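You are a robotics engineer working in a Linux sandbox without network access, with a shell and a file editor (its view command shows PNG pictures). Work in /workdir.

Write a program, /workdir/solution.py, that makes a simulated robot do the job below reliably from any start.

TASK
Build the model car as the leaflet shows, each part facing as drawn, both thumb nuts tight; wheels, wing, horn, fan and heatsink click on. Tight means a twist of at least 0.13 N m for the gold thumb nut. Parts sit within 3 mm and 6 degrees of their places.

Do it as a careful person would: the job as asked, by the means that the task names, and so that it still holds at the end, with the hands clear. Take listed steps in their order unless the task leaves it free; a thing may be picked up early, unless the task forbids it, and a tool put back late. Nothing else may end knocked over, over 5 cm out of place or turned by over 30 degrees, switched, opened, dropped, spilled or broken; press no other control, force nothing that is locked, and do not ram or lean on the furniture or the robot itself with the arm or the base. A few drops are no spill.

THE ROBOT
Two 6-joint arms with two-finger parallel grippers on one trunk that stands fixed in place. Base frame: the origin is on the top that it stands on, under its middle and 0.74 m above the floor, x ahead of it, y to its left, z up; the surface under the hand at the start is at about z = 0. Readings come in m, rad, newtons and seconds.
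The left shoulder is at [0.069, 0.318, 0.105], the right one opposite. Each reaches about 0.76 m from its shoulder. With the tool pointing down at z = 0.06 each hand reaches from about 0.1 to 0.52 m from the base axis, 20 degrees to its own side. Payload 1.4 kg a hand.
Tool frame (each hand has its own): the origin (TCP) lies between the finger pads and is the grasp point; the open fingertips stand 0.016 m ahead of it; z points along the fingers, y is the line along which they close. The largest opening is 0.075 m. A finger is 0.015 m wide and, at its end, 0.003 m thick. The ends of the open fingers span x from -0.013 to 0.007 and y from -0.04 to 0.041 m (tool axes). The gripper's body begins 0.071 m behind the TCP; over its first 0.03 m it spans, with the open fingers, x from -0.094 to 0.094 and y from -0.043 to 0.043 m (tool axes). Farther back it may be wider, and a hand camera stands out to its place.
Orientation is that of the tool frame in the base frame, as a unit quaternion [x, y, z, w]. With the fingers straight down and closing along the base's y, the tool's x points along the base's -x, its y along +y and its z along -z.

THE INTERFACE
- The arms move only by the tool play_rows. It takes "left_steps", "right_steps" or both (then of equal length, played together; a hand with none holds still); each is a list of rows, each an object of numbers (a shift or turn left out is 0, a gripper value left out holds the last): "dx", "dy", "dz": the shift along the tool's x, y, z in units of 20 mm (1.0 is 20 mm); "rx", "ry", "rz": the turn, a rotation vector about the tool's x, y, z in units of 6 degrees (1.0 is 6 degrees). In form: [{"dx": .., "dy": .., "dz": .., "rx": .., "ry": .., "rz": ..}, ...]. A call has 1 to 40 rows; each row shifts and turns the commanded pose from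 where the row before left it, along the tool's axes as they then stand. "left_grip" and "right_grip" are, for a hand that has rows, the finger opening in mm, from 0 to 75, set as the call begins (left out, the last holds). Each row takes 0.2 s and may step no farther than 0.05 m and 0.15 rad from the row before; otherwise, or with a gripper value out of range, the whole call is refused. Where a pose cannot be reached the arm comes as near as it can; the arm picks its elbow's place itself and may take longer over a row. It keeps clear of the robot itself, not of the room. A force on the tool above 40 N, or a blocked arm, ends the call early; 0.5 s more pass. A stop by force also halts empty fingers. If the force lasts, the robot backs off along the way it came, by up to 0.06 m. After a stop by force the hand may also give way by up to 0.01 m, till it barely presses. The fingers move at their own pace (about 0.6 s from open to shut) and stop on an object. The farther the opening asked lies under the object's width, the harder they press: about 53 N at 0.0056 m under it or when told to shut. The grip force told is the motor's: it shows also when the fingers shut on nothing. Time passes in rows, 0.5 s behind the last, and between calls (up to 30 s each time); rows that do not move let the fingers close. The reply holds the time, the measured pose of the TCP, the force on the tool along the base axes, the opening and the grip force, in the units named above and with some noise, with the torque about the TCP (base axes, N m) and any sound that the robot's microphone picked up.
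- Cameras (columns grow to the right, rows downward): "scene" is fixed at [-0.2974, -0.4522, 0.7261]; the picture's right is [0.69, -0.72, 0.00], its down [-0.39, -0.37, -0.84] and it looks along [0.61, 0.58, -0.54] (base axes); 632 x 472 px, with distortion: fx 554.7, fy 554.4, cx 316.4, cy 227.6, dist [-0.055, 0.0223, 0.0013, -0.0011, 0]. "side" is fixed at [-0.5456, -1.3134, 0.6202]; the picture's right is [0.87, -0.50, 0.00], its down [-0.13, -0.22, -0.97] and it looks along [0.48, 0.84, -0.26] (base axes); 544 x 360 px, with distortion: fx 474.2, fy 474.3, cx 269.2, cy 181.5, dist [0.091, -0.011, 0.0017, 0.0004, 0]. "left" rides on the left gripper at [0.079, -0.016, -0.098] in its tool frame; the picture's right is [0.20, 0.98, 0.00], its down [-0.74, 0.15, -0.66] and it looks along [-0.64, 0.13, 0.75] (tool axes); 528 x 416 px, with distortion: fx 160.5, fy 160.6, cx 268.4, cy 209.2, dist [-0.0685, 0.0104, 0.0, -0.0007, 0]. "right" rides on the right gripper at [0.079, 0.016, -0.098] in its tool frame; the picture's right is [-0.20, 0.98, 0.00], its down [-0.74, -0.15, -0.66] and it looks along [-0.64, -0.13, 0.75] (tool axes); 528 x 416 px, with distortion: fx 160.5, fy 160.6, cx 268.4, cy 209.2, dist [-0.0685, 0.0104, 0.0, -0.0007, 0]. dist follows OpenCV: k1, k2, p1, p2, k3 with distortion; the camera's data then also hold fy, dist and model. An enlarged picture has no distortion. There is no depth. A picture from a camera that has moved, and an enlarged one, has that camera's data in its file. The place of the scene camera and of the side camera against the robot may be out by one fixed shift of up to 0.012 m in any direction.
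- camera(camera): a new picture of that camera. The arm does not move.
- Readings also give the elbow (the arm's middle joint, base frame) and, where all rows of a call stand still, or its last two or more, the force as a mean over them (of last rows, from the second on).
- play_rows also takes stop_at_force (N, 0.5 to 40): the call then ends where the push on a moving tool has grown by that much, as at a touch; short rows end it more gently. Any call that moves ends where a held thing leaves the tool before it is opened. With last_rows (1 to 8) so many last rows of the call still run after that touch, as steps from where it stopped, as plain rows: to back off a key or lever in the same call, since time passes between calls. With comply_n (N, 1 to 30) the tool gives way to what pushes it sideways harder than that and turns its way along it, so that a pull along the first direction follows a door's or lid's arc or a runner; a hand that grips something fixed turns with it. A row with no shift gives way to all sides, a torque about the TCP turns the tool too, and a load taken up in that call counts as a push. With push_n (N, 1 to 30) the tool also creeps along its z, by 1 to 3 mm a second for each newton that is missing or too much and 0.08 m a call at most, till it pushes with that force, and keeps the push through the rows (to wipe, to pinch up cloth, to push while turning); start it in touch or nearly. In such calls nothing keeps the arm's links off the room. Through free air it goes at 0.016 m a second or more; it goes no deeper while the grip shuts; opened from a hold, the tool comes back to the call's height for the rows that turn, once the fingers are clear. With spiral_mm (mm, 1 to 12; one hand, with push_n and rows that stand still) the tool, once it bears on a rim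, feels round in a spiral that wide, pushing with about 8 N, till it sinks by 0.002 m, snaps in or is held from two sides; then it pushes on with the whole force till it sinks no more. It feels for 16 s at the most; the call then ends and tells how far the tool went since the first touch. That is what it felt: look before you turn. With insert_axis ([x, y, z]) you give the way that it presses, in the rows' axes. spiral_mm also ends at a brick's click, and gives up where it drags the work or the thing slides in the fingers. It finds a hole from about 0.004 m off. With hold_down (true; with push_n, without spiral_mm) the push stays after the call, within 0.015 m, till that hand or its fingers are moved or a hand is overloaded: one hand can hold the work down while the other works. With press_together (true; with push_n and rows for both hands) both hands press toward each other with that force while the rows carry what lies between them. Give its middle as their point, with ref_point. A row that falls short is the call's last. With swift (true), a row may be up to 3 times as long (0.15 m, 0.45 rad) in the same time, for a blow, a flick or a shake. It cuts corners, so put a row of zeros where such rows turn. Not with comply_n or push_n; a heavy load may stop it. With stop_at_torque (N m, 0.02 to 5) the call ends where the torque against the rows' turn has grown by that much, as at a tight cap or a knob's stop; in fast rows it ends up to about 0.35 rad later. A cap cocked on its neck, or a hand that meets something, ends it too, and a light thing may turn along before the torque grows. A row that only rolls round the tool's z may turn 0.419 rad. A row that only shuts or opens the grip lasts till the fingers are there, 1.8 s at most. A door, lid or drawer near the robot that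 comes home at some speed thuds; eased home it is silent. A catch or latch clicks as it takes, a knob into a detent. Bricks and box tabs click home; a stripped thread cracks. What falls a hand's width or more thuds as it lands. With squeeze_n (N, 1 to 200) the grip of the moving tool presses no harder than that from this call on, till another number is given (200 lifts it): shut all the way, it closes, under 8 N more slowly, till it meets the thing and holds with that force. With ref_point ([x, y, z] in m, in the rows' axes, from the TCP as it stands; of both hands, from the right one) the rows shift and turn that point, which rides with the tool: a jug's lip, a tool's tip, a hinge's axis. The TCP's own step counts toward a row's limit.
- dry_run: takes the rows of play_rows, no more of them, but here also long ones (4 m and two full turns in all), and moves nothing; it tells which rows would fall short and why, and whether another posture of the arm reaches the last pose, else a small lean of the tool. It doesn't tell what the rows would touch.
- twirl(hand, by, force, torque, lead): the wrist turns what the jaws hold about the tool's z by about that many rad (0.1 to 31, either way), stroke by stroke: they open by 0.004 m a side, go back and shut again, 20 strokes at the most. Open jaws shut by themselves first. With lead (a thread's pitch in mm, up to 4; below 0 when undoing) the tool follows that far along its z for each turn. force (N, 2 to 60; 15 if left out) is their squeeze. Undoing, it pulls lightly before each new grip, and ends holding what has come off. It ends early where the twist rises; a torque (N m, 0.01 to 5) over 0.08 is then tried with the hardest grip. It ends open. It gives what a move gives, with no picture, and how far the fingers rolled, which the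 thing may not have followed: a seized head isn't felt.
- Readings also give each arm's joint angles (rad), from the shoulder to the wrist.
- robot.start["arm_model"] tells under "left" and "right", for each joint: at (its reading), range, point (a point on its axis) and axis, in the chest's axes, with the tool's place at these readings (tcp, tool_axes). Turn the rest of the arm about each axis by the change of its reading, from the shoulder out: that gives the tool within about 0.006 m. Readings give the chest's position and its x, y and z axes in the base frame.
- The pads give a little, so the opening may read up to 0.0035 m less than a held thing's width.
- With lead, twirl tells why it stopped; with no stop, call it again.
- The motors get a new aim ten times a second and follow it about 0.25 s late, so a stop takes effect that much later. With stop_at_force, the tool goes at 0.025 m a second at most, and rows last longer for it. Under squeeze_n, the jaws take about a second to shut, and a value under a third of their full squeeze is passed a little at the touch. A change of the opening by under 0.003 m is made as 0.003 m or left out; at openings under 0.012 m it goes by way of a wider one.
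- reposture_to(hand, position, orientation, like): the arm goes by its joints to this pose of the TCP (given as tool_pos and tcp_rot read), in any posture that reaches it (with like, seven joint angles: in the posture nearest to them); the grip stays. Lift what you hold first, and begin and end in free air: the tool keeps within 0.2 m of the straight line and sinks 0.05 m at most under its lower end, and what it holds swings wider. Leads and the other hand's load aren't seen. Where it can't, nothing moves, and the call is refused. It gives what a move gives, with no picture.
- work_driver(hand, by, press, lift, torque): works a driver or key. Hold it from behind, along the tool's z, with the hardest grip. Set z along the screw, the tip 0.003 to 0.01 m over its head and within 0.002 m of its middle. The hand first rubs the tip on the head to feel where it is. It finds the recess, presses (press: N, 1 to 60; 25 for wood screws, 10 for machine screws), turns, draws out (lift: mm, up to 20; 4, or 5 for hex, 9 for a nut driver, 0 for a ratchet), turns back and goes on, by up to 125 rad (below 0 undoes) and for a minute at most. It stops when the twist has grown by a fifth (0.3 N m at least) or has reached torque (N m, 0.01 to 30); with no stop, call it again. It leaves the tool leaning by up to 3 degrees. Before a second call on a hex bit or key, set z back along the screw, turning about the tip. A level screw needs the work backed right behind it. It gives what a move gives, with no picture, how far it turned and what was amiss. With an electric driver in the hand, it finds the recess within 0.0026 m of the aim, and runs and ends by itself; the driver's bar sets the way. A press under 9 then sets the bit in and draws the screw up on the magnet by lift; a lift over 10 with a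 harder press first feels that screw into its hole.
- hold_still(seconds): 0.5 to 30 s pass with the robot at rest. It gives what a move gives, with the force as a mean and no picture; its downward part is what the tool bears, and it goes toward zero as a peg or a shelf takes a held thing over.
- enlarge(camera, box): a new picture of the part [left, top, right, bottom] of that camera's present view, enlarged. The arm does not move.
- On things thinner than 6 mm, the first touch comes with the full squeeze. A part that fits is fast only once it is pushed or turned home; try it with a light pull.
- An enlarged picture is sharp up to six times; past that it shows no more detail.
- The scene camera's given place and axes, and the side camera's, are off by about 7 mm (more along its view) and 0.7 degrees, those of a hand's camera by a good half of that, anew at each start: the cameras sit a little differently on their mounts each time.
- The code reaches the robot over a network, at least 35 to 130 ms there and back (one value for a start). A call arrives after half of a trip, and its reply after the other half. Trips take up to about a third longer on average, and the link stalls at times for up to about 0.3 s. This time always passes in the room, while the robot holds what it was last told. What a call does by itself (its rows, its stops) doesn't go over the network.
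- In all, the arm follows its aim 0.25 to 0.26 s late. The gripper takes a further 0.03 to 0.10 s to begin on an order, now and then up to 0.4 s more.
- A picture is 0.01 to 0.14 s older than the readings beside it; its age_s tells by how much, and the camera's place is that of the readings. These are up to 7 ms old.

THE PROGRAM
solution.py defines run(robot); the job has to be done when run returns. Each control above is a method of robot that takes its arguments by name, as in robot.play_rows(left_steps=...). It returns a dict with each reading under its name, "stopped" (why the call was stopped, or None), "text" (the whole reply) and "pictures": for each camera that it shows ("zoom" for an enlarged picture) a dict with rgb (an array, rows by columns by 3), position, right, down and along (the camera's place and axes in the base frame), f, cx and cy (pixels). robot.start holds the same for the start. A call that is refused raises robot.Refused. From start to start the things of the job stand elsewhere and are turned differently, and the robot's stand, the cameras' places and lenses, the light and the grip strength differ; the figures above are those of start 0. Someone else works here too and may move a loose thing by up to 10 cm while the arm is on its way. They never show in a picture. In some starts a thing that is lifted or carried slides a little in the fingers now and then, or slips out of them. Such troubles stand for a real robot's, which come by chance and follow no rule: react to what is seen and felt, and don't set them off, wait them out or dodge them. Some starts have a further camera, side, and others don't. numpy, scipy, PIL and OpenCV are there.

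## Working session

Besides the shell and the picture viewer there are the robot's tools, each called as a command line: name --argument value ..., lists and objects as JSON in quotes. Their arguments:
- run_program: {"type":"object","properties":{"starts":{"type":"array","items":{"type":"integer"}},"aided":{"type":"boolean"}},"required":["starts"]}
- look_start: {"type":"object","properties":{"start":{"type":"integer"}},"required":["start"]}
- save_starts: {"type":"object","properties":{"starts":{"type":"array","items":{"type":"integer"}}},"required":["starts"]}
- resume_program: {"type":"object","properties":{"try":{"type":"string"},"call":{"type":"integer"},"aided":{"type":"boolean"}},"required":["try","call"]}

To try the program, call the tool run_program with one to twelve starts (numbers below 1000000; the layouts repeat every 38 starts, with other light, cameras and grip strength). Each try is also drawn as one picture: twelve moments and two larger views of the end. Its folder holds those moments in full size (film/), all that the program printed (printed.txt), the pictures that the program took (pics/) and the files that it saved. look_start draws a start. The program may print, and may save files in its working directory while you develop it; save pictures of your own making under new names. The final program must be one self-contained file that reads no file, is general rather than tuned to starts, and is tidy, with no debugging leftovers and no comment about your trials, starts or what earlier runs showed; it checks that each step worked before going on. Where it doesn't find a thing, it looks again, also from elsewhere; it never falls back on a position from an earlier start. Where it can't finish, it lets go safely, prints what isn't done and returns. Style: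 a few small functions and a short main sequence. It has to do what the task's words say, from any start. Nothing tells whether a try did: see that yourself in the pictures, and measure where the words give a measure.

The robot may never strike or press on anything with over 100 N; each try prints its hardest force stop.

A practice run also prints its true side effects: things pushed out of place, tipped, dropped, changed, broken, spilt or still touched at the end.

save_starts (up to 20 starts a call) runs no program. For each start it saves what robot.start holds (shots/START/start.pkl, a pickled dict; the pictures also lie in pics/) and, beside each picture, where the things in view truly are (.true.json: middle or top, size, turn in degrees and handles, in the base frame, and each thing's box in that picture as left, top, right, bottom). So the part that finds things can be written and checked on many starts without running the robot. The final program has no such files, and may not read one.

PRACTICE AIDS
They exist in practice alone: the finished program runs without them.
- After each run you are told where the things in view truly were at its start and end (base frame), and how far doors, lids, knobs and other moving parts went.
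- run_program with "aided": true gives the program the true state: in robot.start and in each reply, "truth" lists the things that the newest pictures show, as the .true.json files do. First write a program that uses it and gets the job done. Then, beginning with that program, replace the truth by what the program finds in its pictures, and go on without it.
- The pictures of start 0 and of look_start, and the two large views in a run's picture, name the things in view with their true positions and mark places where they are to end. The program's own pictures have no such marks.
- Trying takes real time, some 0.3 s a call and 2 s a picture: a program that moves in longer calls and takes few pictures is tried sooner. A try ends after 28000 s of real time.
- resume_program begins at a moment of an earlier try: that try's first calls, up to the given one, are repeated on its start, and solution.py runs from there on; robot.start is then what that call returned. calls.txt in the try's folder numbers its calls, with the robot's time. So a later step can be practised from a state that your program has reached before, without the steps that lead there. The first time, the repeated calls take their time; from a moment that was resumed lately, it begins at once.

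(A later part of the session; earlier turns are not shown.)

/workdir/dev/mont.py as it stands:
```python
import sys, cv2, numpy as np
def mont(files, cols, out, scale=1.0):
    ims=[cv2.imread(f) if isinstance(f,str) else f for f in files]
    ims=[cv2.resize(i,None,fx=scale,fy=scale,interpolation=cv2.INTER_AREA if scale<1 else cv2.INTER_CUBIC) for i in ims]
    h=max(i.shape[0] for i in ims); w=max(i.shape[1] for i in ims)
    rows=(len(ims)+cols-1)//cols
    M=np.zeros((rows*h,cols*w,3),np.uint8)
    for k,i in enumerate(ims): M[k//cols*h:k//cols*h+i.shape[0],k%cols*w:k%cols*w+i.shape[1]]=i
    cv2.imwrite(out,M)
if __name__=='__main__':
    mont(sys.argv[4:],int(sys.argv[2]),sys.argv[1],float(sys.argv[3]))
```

```bash
cd /workdir; grep mounts runs/015_start0/log.txt; sed -n '/CMP/,$p' runs/015_start0/log.txt | cut -c1-330; python3 dev/mont.py /tmp/a.png 4 0.8 $(ls runs/015_start0/v*{look,hand,seated}*.jpg | sort | tail -12)
```

```text
[17 t34 c6] mounts [389.45 230.04   0.     0.     0.    -0.28]
[33 t66 c10] mounts [391.83 229.9    0.     0.     0.    -0.28]
[91 t134 c42] CMP servo [ 2.81  6.6  -3.34] 0.23
[91 t134 c42] CMP receiver [-0.09  3.39 -6.6 ] 0.11
[91 t134 c42] CMP speed controller [-0.92 -0.43 -2.89] 0.65
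[91 t134 c42] CMP motor [ 1.6  -1.71  1.68] 0.48
[91 t134 c42] CMP battery [ 0.65 -0.71 -3.17] 0.4
[91 t134 c42] CMP fan [-0.82 -0.31 -1.87] 0.4
[91 t134 c42] CMP horn [ 1.23 -1.75 -5.66] 0.39
[91 t134 c42] CMP heatsink [ 3.8  -0.4  -0.24] 81.25
[91 t134 c42] CMP bumper [-4.18 -0.92 -2.57] 0.19
[91 t134 c42] CMP thumb nut [ 0.59 -0.17 -1.32] 5.49
[91 t134 c42] CMP thumb nut [-2.37  0.77 -0.98] 2.66
[91 t134 c42] CMP wing [-0.18 -0.41  0.35] 0.78
[91 t134 c42]   direct servo 2.36 ideal 1.5 [1.26  inf]
[91 t134 c42]   plan servo left total 2.36 seat way [ 0.  0. 40.] width 40 tilt 12.0 awk 0.6 0.66 1.1
[93 t141 c42]   look servo 0.65 0.6 [ 3.93 -4.57 -0.32 -0.18  0.19  0.09] at [105.93  24.51  -3.64  -0.24   0.05 -39.89]
[95 t143 c42]   look servo 0.65 0.6 [-0.46 -0.71 -1.32 -0.18  0.17  0.08] at [105.12  24.26  -4.95  -0.35   0.27 -39.81]
[101 t149 c42]   gripped 39.1 of 40 53.1 [-0.82 -0.87 -1.07]
[103 t150 c43]   in hand 0.71 [-0.68 -1.24 -2.2  -0.72 -1.14  0.14]
[105 t153 c43]   sight left 0.68 tcp off [ 0.73 -0.79 -0.82 -0.   -0.16  0.04]
[105 t153 c43]   in hand 0.73 [-0.23  0.37  0.61 -0.04 -0.32  0.14]
[115 t160 c43]   sight left 0.67 tcp off [ 0.03  0.73  0.31 -0.2  -0.1  -0.14]
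[115 t160 c43]   in hand 0.75 [-0.18  0.11  0.3  -0.08  0.16 -0.1 ]
[116 t161 c43]   aligned [-0.26  0.45  9.87  0.18  0.13  0.35]
[117 t180 c43]   NOTE left None ['the left tool went since the first touch: [0.0002, 0.0, -0.0003]'] F [-4.0, 0.0, 8.8]
[117 t180 c43]   pressed 5 {'spiral_mm': 3} moved [  2.13   0.04 -14.81] F [-4.0, 0.0, 8.8]
[117 t180 c43]   ended [ 2.66  0.39 -4.87 -0.03 -1.58  0.12]
[120 t182 c43]   sight left 0.66 tcp off [ 0.02 -0.95 -1.46  0.07 -0.22  0.01]
[120 t182 c43]   SEATED servo 0.76 [ 1.94  0.18 -1.91  0.85 -0.96  1.  ]
[120 t182 c44]   direct receiver 7.63 ideal 3.82 [4.12  inf]
[120 t182 c44]   plan receiver left total 7.63 seat way [ 0.  0. 40.] width 36 tilt 12.0 awk 1.7 2.41 3.51
[122 t189 c44]   look receiver 0.73 0.72 [-3.53 -3.31  3.33  0.11  0.49 -0.02] at [-213.9    55.56   -3.27   -0.06    0.56   49.07]
[124 t190 c44]   look receiver 0.08 0.05 [ 1.28 -4.63 13.37 -0.19 -0.46  7.76] at [-209.46   53.55   10.08   -0.      0.05   56.82]
[124 t190 c44] TROUBLE the receiver is not where it was
[124 t190 c197] CRASH Traceback (most recent call last):
  File "/workdir/dev/devrun.py", line 28, in guard
    try: return f(*a)
                ~^^^^
  File "solution.py", line 5, in go
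    for part in cell.parts[:10]: install(cell,part)
                                 ~~~~~~~^^^^^^^^^^^
  File "/workdir/dev/car.py", line 1222, in install
    start, end, number = plan(cell, part)
                         ~~~~^^^^^^^^^^^^
  File "/workdir/dev/car.py", line 1094, in plan
    starts = [Stop(cell, arm, part, part.pose, way, 8) for arm in cell.arms for way in ways_out(cell, arm, part, part.pose)]
                                                                                       ~~~~~~~~^^^^^^^^^^^^^^^^^^^^^^^^^^^^
  File "/workdir/dev/car.py", line 1068, in ways_out
    scene, skin = cell.scene(arm, part)[1:], carry(pose, part.skin)
                                             ~~~~~^^^^^^^^^^^^^^^^^
  File "/workdir/dev/car.py", line 51, in carry
    return np.asarray(points) @ pose[..., :3, :3].swapaxes(-1, -2) + pose[..., None, :3, 3]
                                ~~~~^^^^^^^^^^^^^
TypeError: 'NoneType' object is not subscriptable
```

```bash
cd /workdir && wc -l dev/src/* && cat solution.py && cat dev/devrun.py && cat dev/build.py
```

```text
  197 dev/src/10_geometry.py
   32 dev/src/20_kinematics.py
  133 dev/src/30_models.py
  162 dev/src/40_vision.py
   23 dev/src/45_dev.py
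  228 dev/src/50_arm.py
  155 dev/src/60_cell.py
  106 dev/src/70_survey.py
   81 dev/src/80_plan.py
  114 dev/src/90_handle.py
 1231 total
import sys; sys.path.insert(0,'/workdir/dev')
from devrun import *
def go(robot):
    cell=Cell(Proxy(robot)); get_bearings(cell); checkpoint(cell,'bearings'); survey(cell,cell.parts); checkpoint(cell,'survey'); compare(cell)
    for part in cell.parts[:10]: install(cell,part)
def run(robot): guard(go,robot)
"""Dev harness: counts calls, saves and restores checkpoints."""
import sys, pickle, traceback, os
sys.path.insert(0,'/workdir/dev')
import car
from car import *
class Proxy:
    def __init__(s, robot): s._r=robot; s.start=robot.start; s.Refused=robot.Refused
    def __getattr__(s, k):
        if k.startswith('_'): raise AttributeError(k)
        f=getattr(s._r,k)
        def g(**a):
            DEVS['calls']+=1
            return f(**a)
        return g
    def __reduce__(s): return (type(None),())
def resume(robot, run, call):
    import glob
    f=glob.glob(f'/workdir/runs/{run}/ck{call:04d}_*.pkl')[0]
    cell=pickle.load(open(f,'rb')); cell.robot=Proxy(robot); DEVS['calls']=call
    new=kit()
    for p,n in zip(cell.parts,new):
        for k,v in n.__dict__.items():
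            if k not in p.__dict__ or k in ('body','seat','entry','push','grasps','widths','awkward','drop','skin','folds','tints','slot'): setattr(p,k,v)
    for a in cell.arms:
        a.robot=cell.robot; old=a.tool; a.take(robot.start); log('resumed',a.name,gap(old,a.tool))
    return cell
def guard(f,*a):
    try: return f(*a)
    except Exception: log('CRASH',traceback.format_exc())
def startno(): return int(os.getcwd().split('start')[-1].split('_')[0])
def compare(cell):
    from mock import truth
    T=truth(startno())
    for p in cell.parts:
        if p.slot is not None: continue
        c=[t for t in T if t.name==p.name and t.pose is not None]
        if p.pose is None: log('CMP',p.name,'MISSING',[t.pose[:2,3] for t in c]); continue
        if not c: log('CMP',p.name,'no truth',p.pose[:3,3]); continue
        t=min(c,key=lambda t:norm(t.middle-p.middle)); log('CMP',p.name,p.middle-t.middle,gap(p.pose@p.folds,t.pose)[1].min())
import glob,sys
s=''.join(open(f).read() for f in sorted(glob.glob('/workdir/dev/src/*.py'))).rstrip()+'\n'
open('/workdir/dev/car.py','w').write(s)
if '--final' in sys.argv: open('/workdir/solution.py','w').write(''.join(l for l in s.splitlines(True) if '#DEV' not in l))
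```

```bash
cd /workdir && cat dev/src/10_geometry* dev/src/20_kinematics* dev/src/30_models*
```

```text
import itertools

import cv2
import numpy as np
from scipy.spatial.transform import Rotation

cv2.setNumThreads(1)
inv, norm, rad = np.linalg.inv, np.linalg.norm, np.radians


class Trouble(Exception):
    """A step did not work out."""


# ---------------------------------------------------------------- geometry

def shift(x=0.0, y=0.0, z=0.0):
    pose = np.tile(np.eye(4), np.broadcast(x, y, z).shape + (1, 1))
    pose[..., 0, 3], pose[..., 1, 3], pose[..., 2, 3] = x, y, z
    return pose


def turn(axis, angle):
    i, j = (("xyz".index(axis) + k) % 3 for k in (1, 2))
    pose = np.tile(np.eye(4), np.shape(angle) + (1, 1))
    pose[..., i, i] = pose[..., j, j] = np.cos(angle)
    pose[..., j, i], pose[..., i, j] = np.sin(angle), -np.sin(angle)
    return pose


def motion(step):
    """The pose of a shift and a rotation vector."""
    step = np.asarray(step, float)
    pose = shift(step[..., 0], step[..., 1], step[..., 2])
    pose[..., :3, :3] = Rotation.from_rotvec(step[..., 3:]).as_matrix()
    return pose


def step_of(pose):
    turns = Rotation.from_matrix(pose[..., :3, :3].reshape(-1, 3, 3)).as_rotvec()
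    return np.concatenate([pose[..., :3, 3], turns.reshape(pose.shape[:-2] + (3,))], -1)


def gap(a, b):
    """Distance (mm) and angle (degrees) between two poses."""
    cosine = ((a[..., :3, :3] * b[..., :3, :3]).sum((-1, -2)) - 1) / 2
    return norm(a[..., :3, 3] - b[..., :3, 3], axis=-1), np.degrees(np.arccos(np.clip(cosine, -1, 1)))


def carry(pose, points):
    return np.asarray(points) @ pose[..., :3, :3].swapaxes(-1, -2) + pose[..., None, :3, 3]


def unit(v):
    return v / (norm(v, axis=-1, keepdims=True) + 1e-9)


def spread(*sigmas):
    """Covariance of a pose from three shifts (mm) and three turns (degrees)."""
    return np.diag(np.r_[sigmas[:3], rad(sigmas[3:])] ** 2)


def adjoint(pose):
    """Takes a small motion from a frame's own axes to those in which its pose is given."""
    rot, out = pose[:3, :3], np.zeros((6, 6))
    out[:3, :3] = out[3:, 3:] = rot
    out[:3, 3:] = np.cross(pose[:3, 3], rot.T).T
    return out


# ---------------------------------------------------------------- shapes

class Solid:
    """A convex body between two polygons; a round one shows no edges along its side."""

    def __init__(self, foot, top, paint, round_=False):
        self.corners, self.paint, self.round = np.r_[foot, top], paint, round_
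        n, i = len(foot), np.arange(len(foot))
        j, middle = (i + 1) % n, self.corners.mean(0)
        caps = [np.cross(ring[1] - ring[0], ring[2] - ring[1]) for ring in (foot, top)]
        normals = unit(np.r_[np.cross(foot[j] - foot, top - foot), caps])
        anchors = np.r_[foot, foot[:1], top[:1]]
        self.normals = normals * np.sign(((anchors - middle) * normals).sum(1))[:, None]
        self.levels = (self.normals * anchors).sum(1)
        self.ends = self.corners[np.c_[np.r_[i, i + n, i], np.r_[j, j + n, i + n]]]
        self.sides = np.c_[np.r_[i, i, i], np.r_[0 * i + n, 0 * i + n + 1, (i - 1) % n]]
        self.smooth = np.repeat([False, False, round_], n)

    def at(self, pose):
        return Solid(*np.split(carry(pose, self.corners), 2), self.paint, self.round)


def prism(outline, z0, z1, paint, top=None, round_=False):
    rings = [np.c_[ring, np.full(len(ring), z)] for ring, z in ((outline, z0), (outline if top is None else top, z1))]
    return [Solid(*rings, paint, round_)]


def along_x(outline, x0, x1, paint):
    return [Solid(*(np.c_[np.full(len(outline), x), outline] for x in (x0, x1)), paint)]


def oblong(x, y, length, width):
    return np.array([(-1, -1), (1, -1), (1, 1), (-1, 1)]) * (length / 2, width / 2) + (x, y)


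def box(x, y, length, width, z0, z1, paint):
    return prism(oblong(x, y, length, width), z0, z1, paint)


def rod(x, y, radius, z0, z1, paint, top_radius=None):
    angles = np.linspace(0, 2 * np.pi, 32 if radius > 9.5 else 16, endpoint=False)
    ring = np.c_[np.cos(angles), np.sin(angles)] * 2 / (1 + np.cos(angles[1] / 2))
    return prism(ring * radius + (x, y), z0, z1, paint, ring * (top_radius or radius) + (x, y), True)


def hole(x, y, radius, z, paint="any"):
    return rod(x, y, radius, z - 0.1, z + 0.1, paint)


def rim(x, y, length, width, profile, paint):
    """Four walls round a seat of that size; the profile gives (distance from the seat, height)."""
    rings = np.array([np.c_[oblong(x, y, length + 2 * out, width + 2 * out), np.full(4, z)] for out, z in profile])
    return [Solid(rings[:, k - 1], rings[:, k], paint) for k in range(4)]


def moved(pose, solids):
    return [solid.at(pose) for solid in solids]


def across(y, z, solids):
    """Lays upright solids along x."""
    return moved(shift(0, y, z) @ turn("y", np.pi / 2), solids)


def mirrored(solids):
    return solids + moved(np.diag([-1, 1, 1, 1]), solids)


class Body:
    """Solids that move as one."""

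    def __init__(self, solids):
        self.solids, self.corners = solids, np.concatenate([solid.corners for solid in solids])
        self.lows, self.highs = (np.array([end(solid.corners, 0) for solid in solids]) for end in (np.min, np.max))
        self.low, self.high = self.lows.min(0), self.highs.max(0)
        self.middle, self.radius = (self.low + self.high) / 2, norm(self.high - self.low) / 2

    def skin(self, spacing):
        """Points along all edges, about that far apart."""
        ends = np.concatenate([solid.ends for solid in self.solids])
        points = np.concatenate([np.linspace(a, b, 2 + int(norm(b - a) / spacing)) for a, b in ends])
        points = points[np.argsort(-norm(points - self.middle, axis=1), kind="stable")]
        return points[np.unique(np.round(points / spacing), axis=0, return_index=True)[1]]


def cast(scene, eye, rays):
    """First hit of each ray in a scene of (body, pose): how far along it, the paint and the normal."""
    reach, paints = np.full(len(rays), np.inf), np.full(len(rays), "any", "U8")
    normals, lengths = np.zeros((len(rays), 3)), norm(rays, axis=1)
    for body, pose in scene:
        start, ways = (eye - pose[:3, 3]) @ pose[:3, :3], rays @ pose[:3, :3]
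        middles, sizes = (body.lows + body.highs) / 2 - start, ((body.highs - body.lows) ** 2).sum(1) / 4
        passing = np.maximum(middles @ ways.T / lengths, 0) ** 2 >= ((middles ** 2).sum(1) - sizes)[:, None]
        for k in np.flatnonzero(passing.any(1)):
            solid, near = body.solids[k], np.flatnonzero(passing[k])
            slope = ways[near] @ solid.normals.T
            cuts = (solid.levels - solid.normals @ start) / np.where(slope == 0, 1e-12, slope)
            entries = np.where(slope < 0, cuts, -np.inf)
            entry = entries.max(1)
            hit = (entry > 0) & (entry < np.minimum(np.where(slope < 0, np.inf, cuts).min(1), reach[near]))
            reach[near[hit]], paints[near[hit]] = entry[hit], solid.paint
            normals[near[hit]] = solid.normals[entries[hit].argmax(1)] @ pose[:3, :3].T
    return reach, paints, normals


def clearance(scene, centres, radii, enough=20.0):
    """How far each ball stays from everything in a scene, up to what is enough."""
    points, radii = centres.reshape(-1, 3), np.broadcast_to(radii, centres.shape[:-1]).ravel()
    room = np.full(len(points), enough)
    for body, pose in scene:
        local = (points - pose[:3, 3]) @ pose[:3, :3]
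        near = np.flatnonzero(outside(local, body.low, body.high) < room + radii)
        local = local[near]
        for solid, low, high in zip(body.solids, body.lows, body.highs) if len(near) else ():
            bound = outside(local, low, high) - radii[near]
            close = np.flatnonzero(bound < room[near])
            if len(close):
                beyond = (local[close] @ solid.normals.T - solid.levels).max(1) - radii[near[close]]
                room[near[close]] = np.minimum(room[near[close]], np.where(beyond < -radii[near[close]], beyond, np.maximum(beyond, bound[close])))
    return room.reshape(centres.shape[:-1])


def outside(points, low, high):
    excess = points - np.clip(points, low, high)
    return np.sqrt(np.einsum("ij,ij->i", excess, excess))


# ---------------------------------------------------------------- the arm's links

SHOULDER, UPPER, FORE, CRANK, WRIST = 20.0, 264.0, 252.24, 0.2402, 74.0
TOOL = shift(44.0, 0, 166.3)
LOWEST = np.array([-2.0, -1.536, 0.4, -1.536, -1.536, -2.059])
HIGHEST = np.array([2.0, 2.059, 3.054, 1.536, 1.536, 2.059])


def links(q):
    """Frames of the upper arm, the forearm, the wrist and the tool, from the arm's foot."""
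    q = np.moveaxis(np.asarray(q), -1, 0)
    upper = turn("z", q[0]) @ shift(SHOULDER) @ turn("y", q[1])
    fore = upper @ shift(z=UPPER) @ turn("y", q[2] - CRANK)
    wrist = fore @ shift(z=FORE) @ turn("y", q[3] + CRANK) @ shift(z=WRIST)
    return upper, fore, wrist, wrist @ turn("x", q[4]) @ turn("z", q[5]) @ TOOL


def solve(tool):
    """Joint angles for tool poses given from the arm's foot; NaN where they are too far away."""
    centre = (tool @ inv(TOOL))[..., :3, 3]
    swing = np.arctan2(centre[..., 1], centre[..., 0])
    rot = turn("z", -swing) @ tool
    pitch = np.arctan2(rot[..., 0, 2], rot[..., 2, 2]) % (2 * np.pi)
    out = norm(centre[..., :2], axis=-1) - SHOULDER - WRIST * np.sin(pitch)
    up = centre[..., 2] - WRIST * np.cos(pitch)
    cosine = (out ** 2 + up ** 2 - UPPER ** 2 - FORE ** 2) / (2 * UPPER * FORE)
    bend = np.arccos(np.where(np.abs(cosine) < 1, cosine, np.nan))
    lean = np.arctan2(out, up) - np.arctan2(FORE * np.sin(bend), UPPER + FORE * np.cos(bend))
    return np.stack([swing, lean, bend + CRANK, pitch - lean - bend - CRANK, -np.arcsin(np.clip(rot[..., 1, 2], -1, 1)),
                     np.arctan2(rot[..., 1, 0], rot[..., 1, 1])], -1)


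# ---------------------------------------------------------------- the kit and the bench
# The world frame lies on the bench under the middle of the chassis: x away from the robot, y to the car's front.

PAINTS = dict(any=(np.nan,) * 3, skip=(np.nan,) * 3, table=(170, 170, 170), deck=(62, 62, 66), black=(45, 45, 48),
              rim=(135, 137, 145), blue=(25, 90, 165), steel=(np.nan,) * 3, wood=(160, 120, 70), white=(185, 182, 172),
              red=(165, 35, 42), yellow=(205, 165, 40), green=(50, 130, 70), orange=(205, 100, 48), gold=(165, 125, 45),
              purple=(110, 45, 150), lime=(160, 185, 45), foam=(70, 70, 76))
DECK, FRONT, REAR, AXLE = 33.0, 112.0, -155.0, 54.0
HERE = np.eye(4)


def chassis():
    half = [(40, -198), (57.5, -92), (57.5, 91.5), (42, 182)]
    solids = prism(np.r_[half, np.array(half[::-1]) * (-1, 1)], DECK - 2.5, DECK, "deck")
    for bay in (-28, -7, 47, 95), (31, -42, 35, 41), (31, 14, 27, 37), (31, 68, 21, 41), (2, -126, 41, 31):
        solids += rim(*bay, np.add([(0, 0), (0, 4.3), (3.1, 7), (3.1, 0)], (0, DECK)), "rim")
    for y in 52, -66:
        solids += rod(-28, y, 4.8, DECK, DECK + 23.8, "blue") + rod(-28, y, 2.5, DECK + 23.8, DECK + 38.6, "steel")
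    solids += rod(46, -82, 5.7, DECK, DECK + 16.1, "black") + hole(46, -82, 2.75, DECK + 16.1)
    solids += mirrored(rod(30, 160, 6.9, DECK, DECK + 14, "black") + hole(30, 160, 3.75, DECK + 14))
    solids += mirrored(rod(25, -188, 5.3, DECK, DECK + 62.6, "black") + rod(25, -188, 2.9, DECK + 62.6, DECK + 70.7, "black"))
    for y in FRONT, REAR:
        solids += mirrored(box(50, y, 6, 15, DECK, DECK + 28, "blue") + across(
            y, AXLE, rod(0, 0, 5.85, 53, 64, "blue") + rod(0, 0, 7.25, 64, 69.7, "steel") + rod(0, 0, 3, 69.7, 85, "steel")))
    solids += across(REAR, AXLE, rod(0, 0, 21.5, -39, -33, "white") + rod(0, 0, 3.4, -47, 47, "steel"))
    solids += box(0, FRONT, 94, 11.5, DECK + 10, DECK + 13.4, "black") + box(0, -0.5, 131.3, 174.5, 0, DECK - 3.5, "wood")
    return solids + mirrored(box(62, 70, 8, 30, DECK - 3.5, DECK + 3, "skip") + box(62, -70, 8, 30, DECK - 3.5, DECK + 3, "skip"))


def racks():
    solids = box(85, 310, 60, 150, 0, 4, "wood") + box(90, -326, 150, 135, 0, 4, "wood") + box(-145, 0, 28, 120, 0, 2, "wood")
    solids += [solid for y in (260, 310, 360) for solid in rod(85, y, 8, 4, 20.5, "wood")]
    return solids + box(-145, 35, 27, 8, 2, 10, "white") + box(-145, -35, 27, 8, 2, 10, "white")


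def surroundings():
    """Room that the hands keep out of: the leaflet, the walls, the corner with the mug, and the neighbouring job."""
    leaflet = along_x([(-210, 0), (205, 0), (205, 1), (-210, 1)], 156, 353, "skip")[0].corners
    ridge = leaflet + (0, 0, 267) + np.where(leaflet[:, :1] < 200, (131, 0, 0), 0)
    return ([Solid(leaflet[[0, 1, 5, 4]], ridge[[0, 1, 5, 4]], "skip")] + box(403, 0, 100, 2400, 0, 900, "skip")
            + box(0, 560, 1400, 100, 0, 900, "skip") + rod(265, 420, 42, 0, 102, "skip") + box(265, 365, 40, 45, 10, 92, "skip")
            + rod(292, -422, 36, 0, 205, "skip") + box(-20, -600, 200, 160, 0, 12, "skip")
            + box(-10, -850, 230, 380, 0, 90, "skip") + box(240, -850, 240, 440, 0, 330, "skip"))


TABLE, CHASSIS = Body(box(-50, -300, 820, 1640, -30, -0.01, "table")), Body(chassis())
RACKS, ROOM = Body(racks()), Body(surroundings())


class Part:
    """A part of the kit. Its own frame lies in its underside; it goes home along that frame's -z.

    seat: its pose on the car. folds: in how many turns about z it looks the same. grips: (point, closing axis, width).
    entry: how far from its seat it first meets the car. push: the force that takes it home.
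    tints: the colours that give it away. slot: its pose in a rack, if it has one."""

    def __init__(self, name, solids, seat, folds, grips, entry, push, tints, slot=None, drop=0):
        self.name, self.body, self.seat, self.entry, self.push = name, Body(solids), seat, entry, push
        self.tints, self.slot, self.drop, self.folds = tints.split(), slot, drop, turn("z", np.arange(folds) * 2 * np.pi / folds)
        self.pose, self.fitted, self.skin = slot, False, self.body.skin(9)
        self.body.name = name  #DEV
        grasps = []
        for (point, axis, width), flip, pitch, depth in itertools.product(grips, (0, np.pi), rad(np.arange(0, 360, 12)), (6, 10, 13)):
            frame = turn("z", np.pi / 2) if axis == "x" else HERE if axis == "y" else turn("x", np.arctan2(axis[2], axis[1]))
            frame = frame @ turn("y", pitch) @ turn("z", flip)
            if flip == 0 or folds % 2 or any(point[:2]):
                awkward = (np.arccos(-frame[2, 2]) / 0.8) ** 2 + (depth - 6) ** 2 / 30 + norm(point[:2]) / 15
                grasps.append((shift(*point) @ frame @ shift(3 - 0.4 * depth, 0, -depth), width, awkward))
        self.grasps, self.widths, self.awkward = (np.array(column) for column in zip(*grasps))

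    @property
    def middle(self):
        return carry(self.pose, [self.body.middle])[0]


def heatsink():
    def arch(y):
        return np.sqrt(19.6 ** 2 - y ** 2) - 11.4

    fins = [solid for y in np.arange(-3.5, 4) * 3.75 for solid in box(0, y, 30, 1.4, arch(y) - 1, 17, "blue")]
    ys = np.linspace(-14.6, 14.6, 5)
    return fins + [solid for a, b in zip(ys, ys[1:]) for solid in along_x(
        [(a, arch(a) - 1.5), (b, arch(b) - 1.5), (b, arch(b)), (a, arch(a))], -15, 15, "blue")]


def kit():
    """The parts in the leaflet's order."""
    servo = box(0, 0, 20, 40, 0, 8.5, "black") + box(0, 0, 20, 40, 8.5, 20, "red") + box(0, 0, 20, 40, 20, 28, "black")
    servo += rod(0, 10, 3, 28, 34, "gold")
    controller = box(0, 0, 34, 40, 0, 20, "green") + rim(0, 0, 29, 29, [(0, 20), (0, 22), (2.4, 24), (2.4, 20)], "green")
    motor = box(0, 0, 40, 30, 0, 14, "black") + across(0, 26, rod(0, 0, 18, -25, 25, "steel") + rod(0, 0, 16, 25, 27.5, "black")
                                                       + rod(0, 0, 1.5, -34, -25, "steel") + rod(0, 0, 8, -41, -34, "gold"))
    battery = box(0, 0, 46, 94, 0, 24, "orange") + box(0, 0, 37, 86.5, 24, 24.1, "black")
    corner = np.array([(14, 12), (12, 14), (-12, 14), (-14, 12)])
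    fan = prism(np.r_[corner, -corner], 0, 12, "black") + hole(0, 0, 12.35, 12)
    horn = rod(0, 0, 8, 0, 11, "purple") + hole(0, 0, 3.4, 11)
    horn += prism(np.array([(-24, -2.4), (-6, -4.4), (-6, 4.4), (-24, 2.4)]), 7.8, 11, "purple")
    side = np.array([(62, -18.5), (62, 6), (41, 17.3), (21, 23.3)])
    bumper = prism(np.r_[side, [(0, 25.2)], side[::-1] * (-1, 1)], 0, 15, "foam") + mirrored(hole(30, 0, 7.5, 15))
    end = 8.5 * np.c_[np.cos(np.linspace(0, np.pi, 7)), np.sin(np.linspace(0, np.pi, 7))] + (0, 60.5)
    strap = prism(np.r_[end, -end], 0, 4, "red") + hole(0, 59, 2.9, 4) + hole(0, -59, 2.9, 4)
    nut = rod(0, 0, 6.5, 0, 4.7, "gold") + rod(0, 0, 11, 4.7, 14, "gold") + hole(0, 0, 3, 14)
    wing = box(0, 1.7, 140.6, 37.6, 0, 2.5, "lime") + along_x([(-17, 0), (-18.2, 2.8), (-26.2, 14.4), (-27.8, 13.2)], -70.3, 70.3, "lime")
    wing += mirrored(along_x([(-26.8, 0), (20.4, 0), (20.4, 8), (-1.3, 21.5), (-28.5, 21.5)], 70.3, 72.5, "lime") + hole(25, 0, 3.25, 2.5))
    aerial = rod(0, 0, 2.2, 0, 105.5, "orange") + rod(0, 0, 3, 105.5, 112, "black")
    post = rod(0, 0, 3.45, 0, 70, "blue") + rod(0, 0, 6.45, 47, 49.7, "blue")
    wheel = rod(0, 0, 28.3, 0, 25, "black") + hole(0, 0, 22.6, 0, "white") + hole(0, 0, 22.6, 25, "white")
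    parts = [
        Part("servo", servo, shift(31, 68, DECK), 1, [((0, 0, 19), "x", 20), ((0, 0, 19), "y", 40)], 7, 5, "dark red"),
        Part("receiver", box(0, 0, 26, 36, 0, 17, "yellow"), shift(31, 14, DECK), 2,
             [((0, 0, 12.5), "x", 26), ((0, 0, 12.5), "y", 36)], 7, 5, "yellow"),
        Part("speed controller", controller, shift(31, -42, DECK), 2, [((0, 0, 15), "x", 34), ((0, 0, 15), "y", 40)], 7, 5, "green"),
        Part("motor", motor, shift(2, -126, DECK), 1, [((0, 0, 26), "y", 36), ((0, 0, 32), "x", 52.5)], 7, 5, "yellow dark"),
        Part("battery", battery, shift(-28, -7, DECK), 2, [((0, y, 15), "x", 46) for y in (0, 14, 30)], 7, 5, "orange"),
        Part("fan", fan, shift(31, -42, DECK + 20), 4, [((0, 0, 8.5), "x", 28)], 4, 15, "dark orange"),
        Part("horn", horn, shift(31, 78, DECK + 28), 1, [((0, 0, 6), "y", 16)], 6, 15, "purple"),
        Part("heatsink", heatsink(), shift(2, -126, DECK + 37.3), 2, [((0, 0, 11), "x", 30), ((0, 0, 10), "y", 27.7)], 7, 15, "blue"),
        Part("bumper", bumper, shift(0, 160, DECK), 1, [((0, 3.3, 8), "y", 43.7)], 14, 5, "dark"),
        Part("strap", strap, shift(-28, -7, DECK + 24), 2, [((0, 0, 2), "x", 17)], 15, 3, "red", shift(-145, 0, 10), 4)]
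    parts += [Part("thumb nut", nut, shift(-28, y, DECK + 28), 24, [((0, 0, 9.5), "y", 22)], 11, 5, "yellow") for y in (52, -66)]
    parts += [Part("wing", wing, shift(0, -188, DECK + 62.6), 1, [((0, -22.8, 9), (0, 4, 3), 2.2), ((71.4, -10, 13), "x", 2.2), ((-71.4, -10, 13), "x", 2.2)],
                   8, 15, "lime"),
              Part("aerial", aerial, shift(46, -82, DECK + 2), 24, [((0, 0, z), "y", 4.4) for z in (50, 70, 90)], 15, 5, "orange",
                   shift(85, 260, 5))]
    parts += [Part("body post", post, shift(x, 160, DECK + 2), 24, [((0, 0, z), "y", 6.9) for z in (35, 60)], 13, 5, "blue",
                   shift(85, y, 5)) for x, y in ((30, 310), (-30, 360))]
    for out, x in (-1, 50), (1, 130):
        facing = turn("y", out * np.pi / 2)
        parts += [Part("wheel", wheel, shift(out * 69.7, y, AXLE) @ facing, 24, [((0, 0, z), "y", 58) for z in (12.5, 18)], 16, 20, "dark",
                       shift(x - out * 12.5, slot, 34) @ facing) for y, slot in ((FRONT, -291), (REAR, -360))]
    return parts
```

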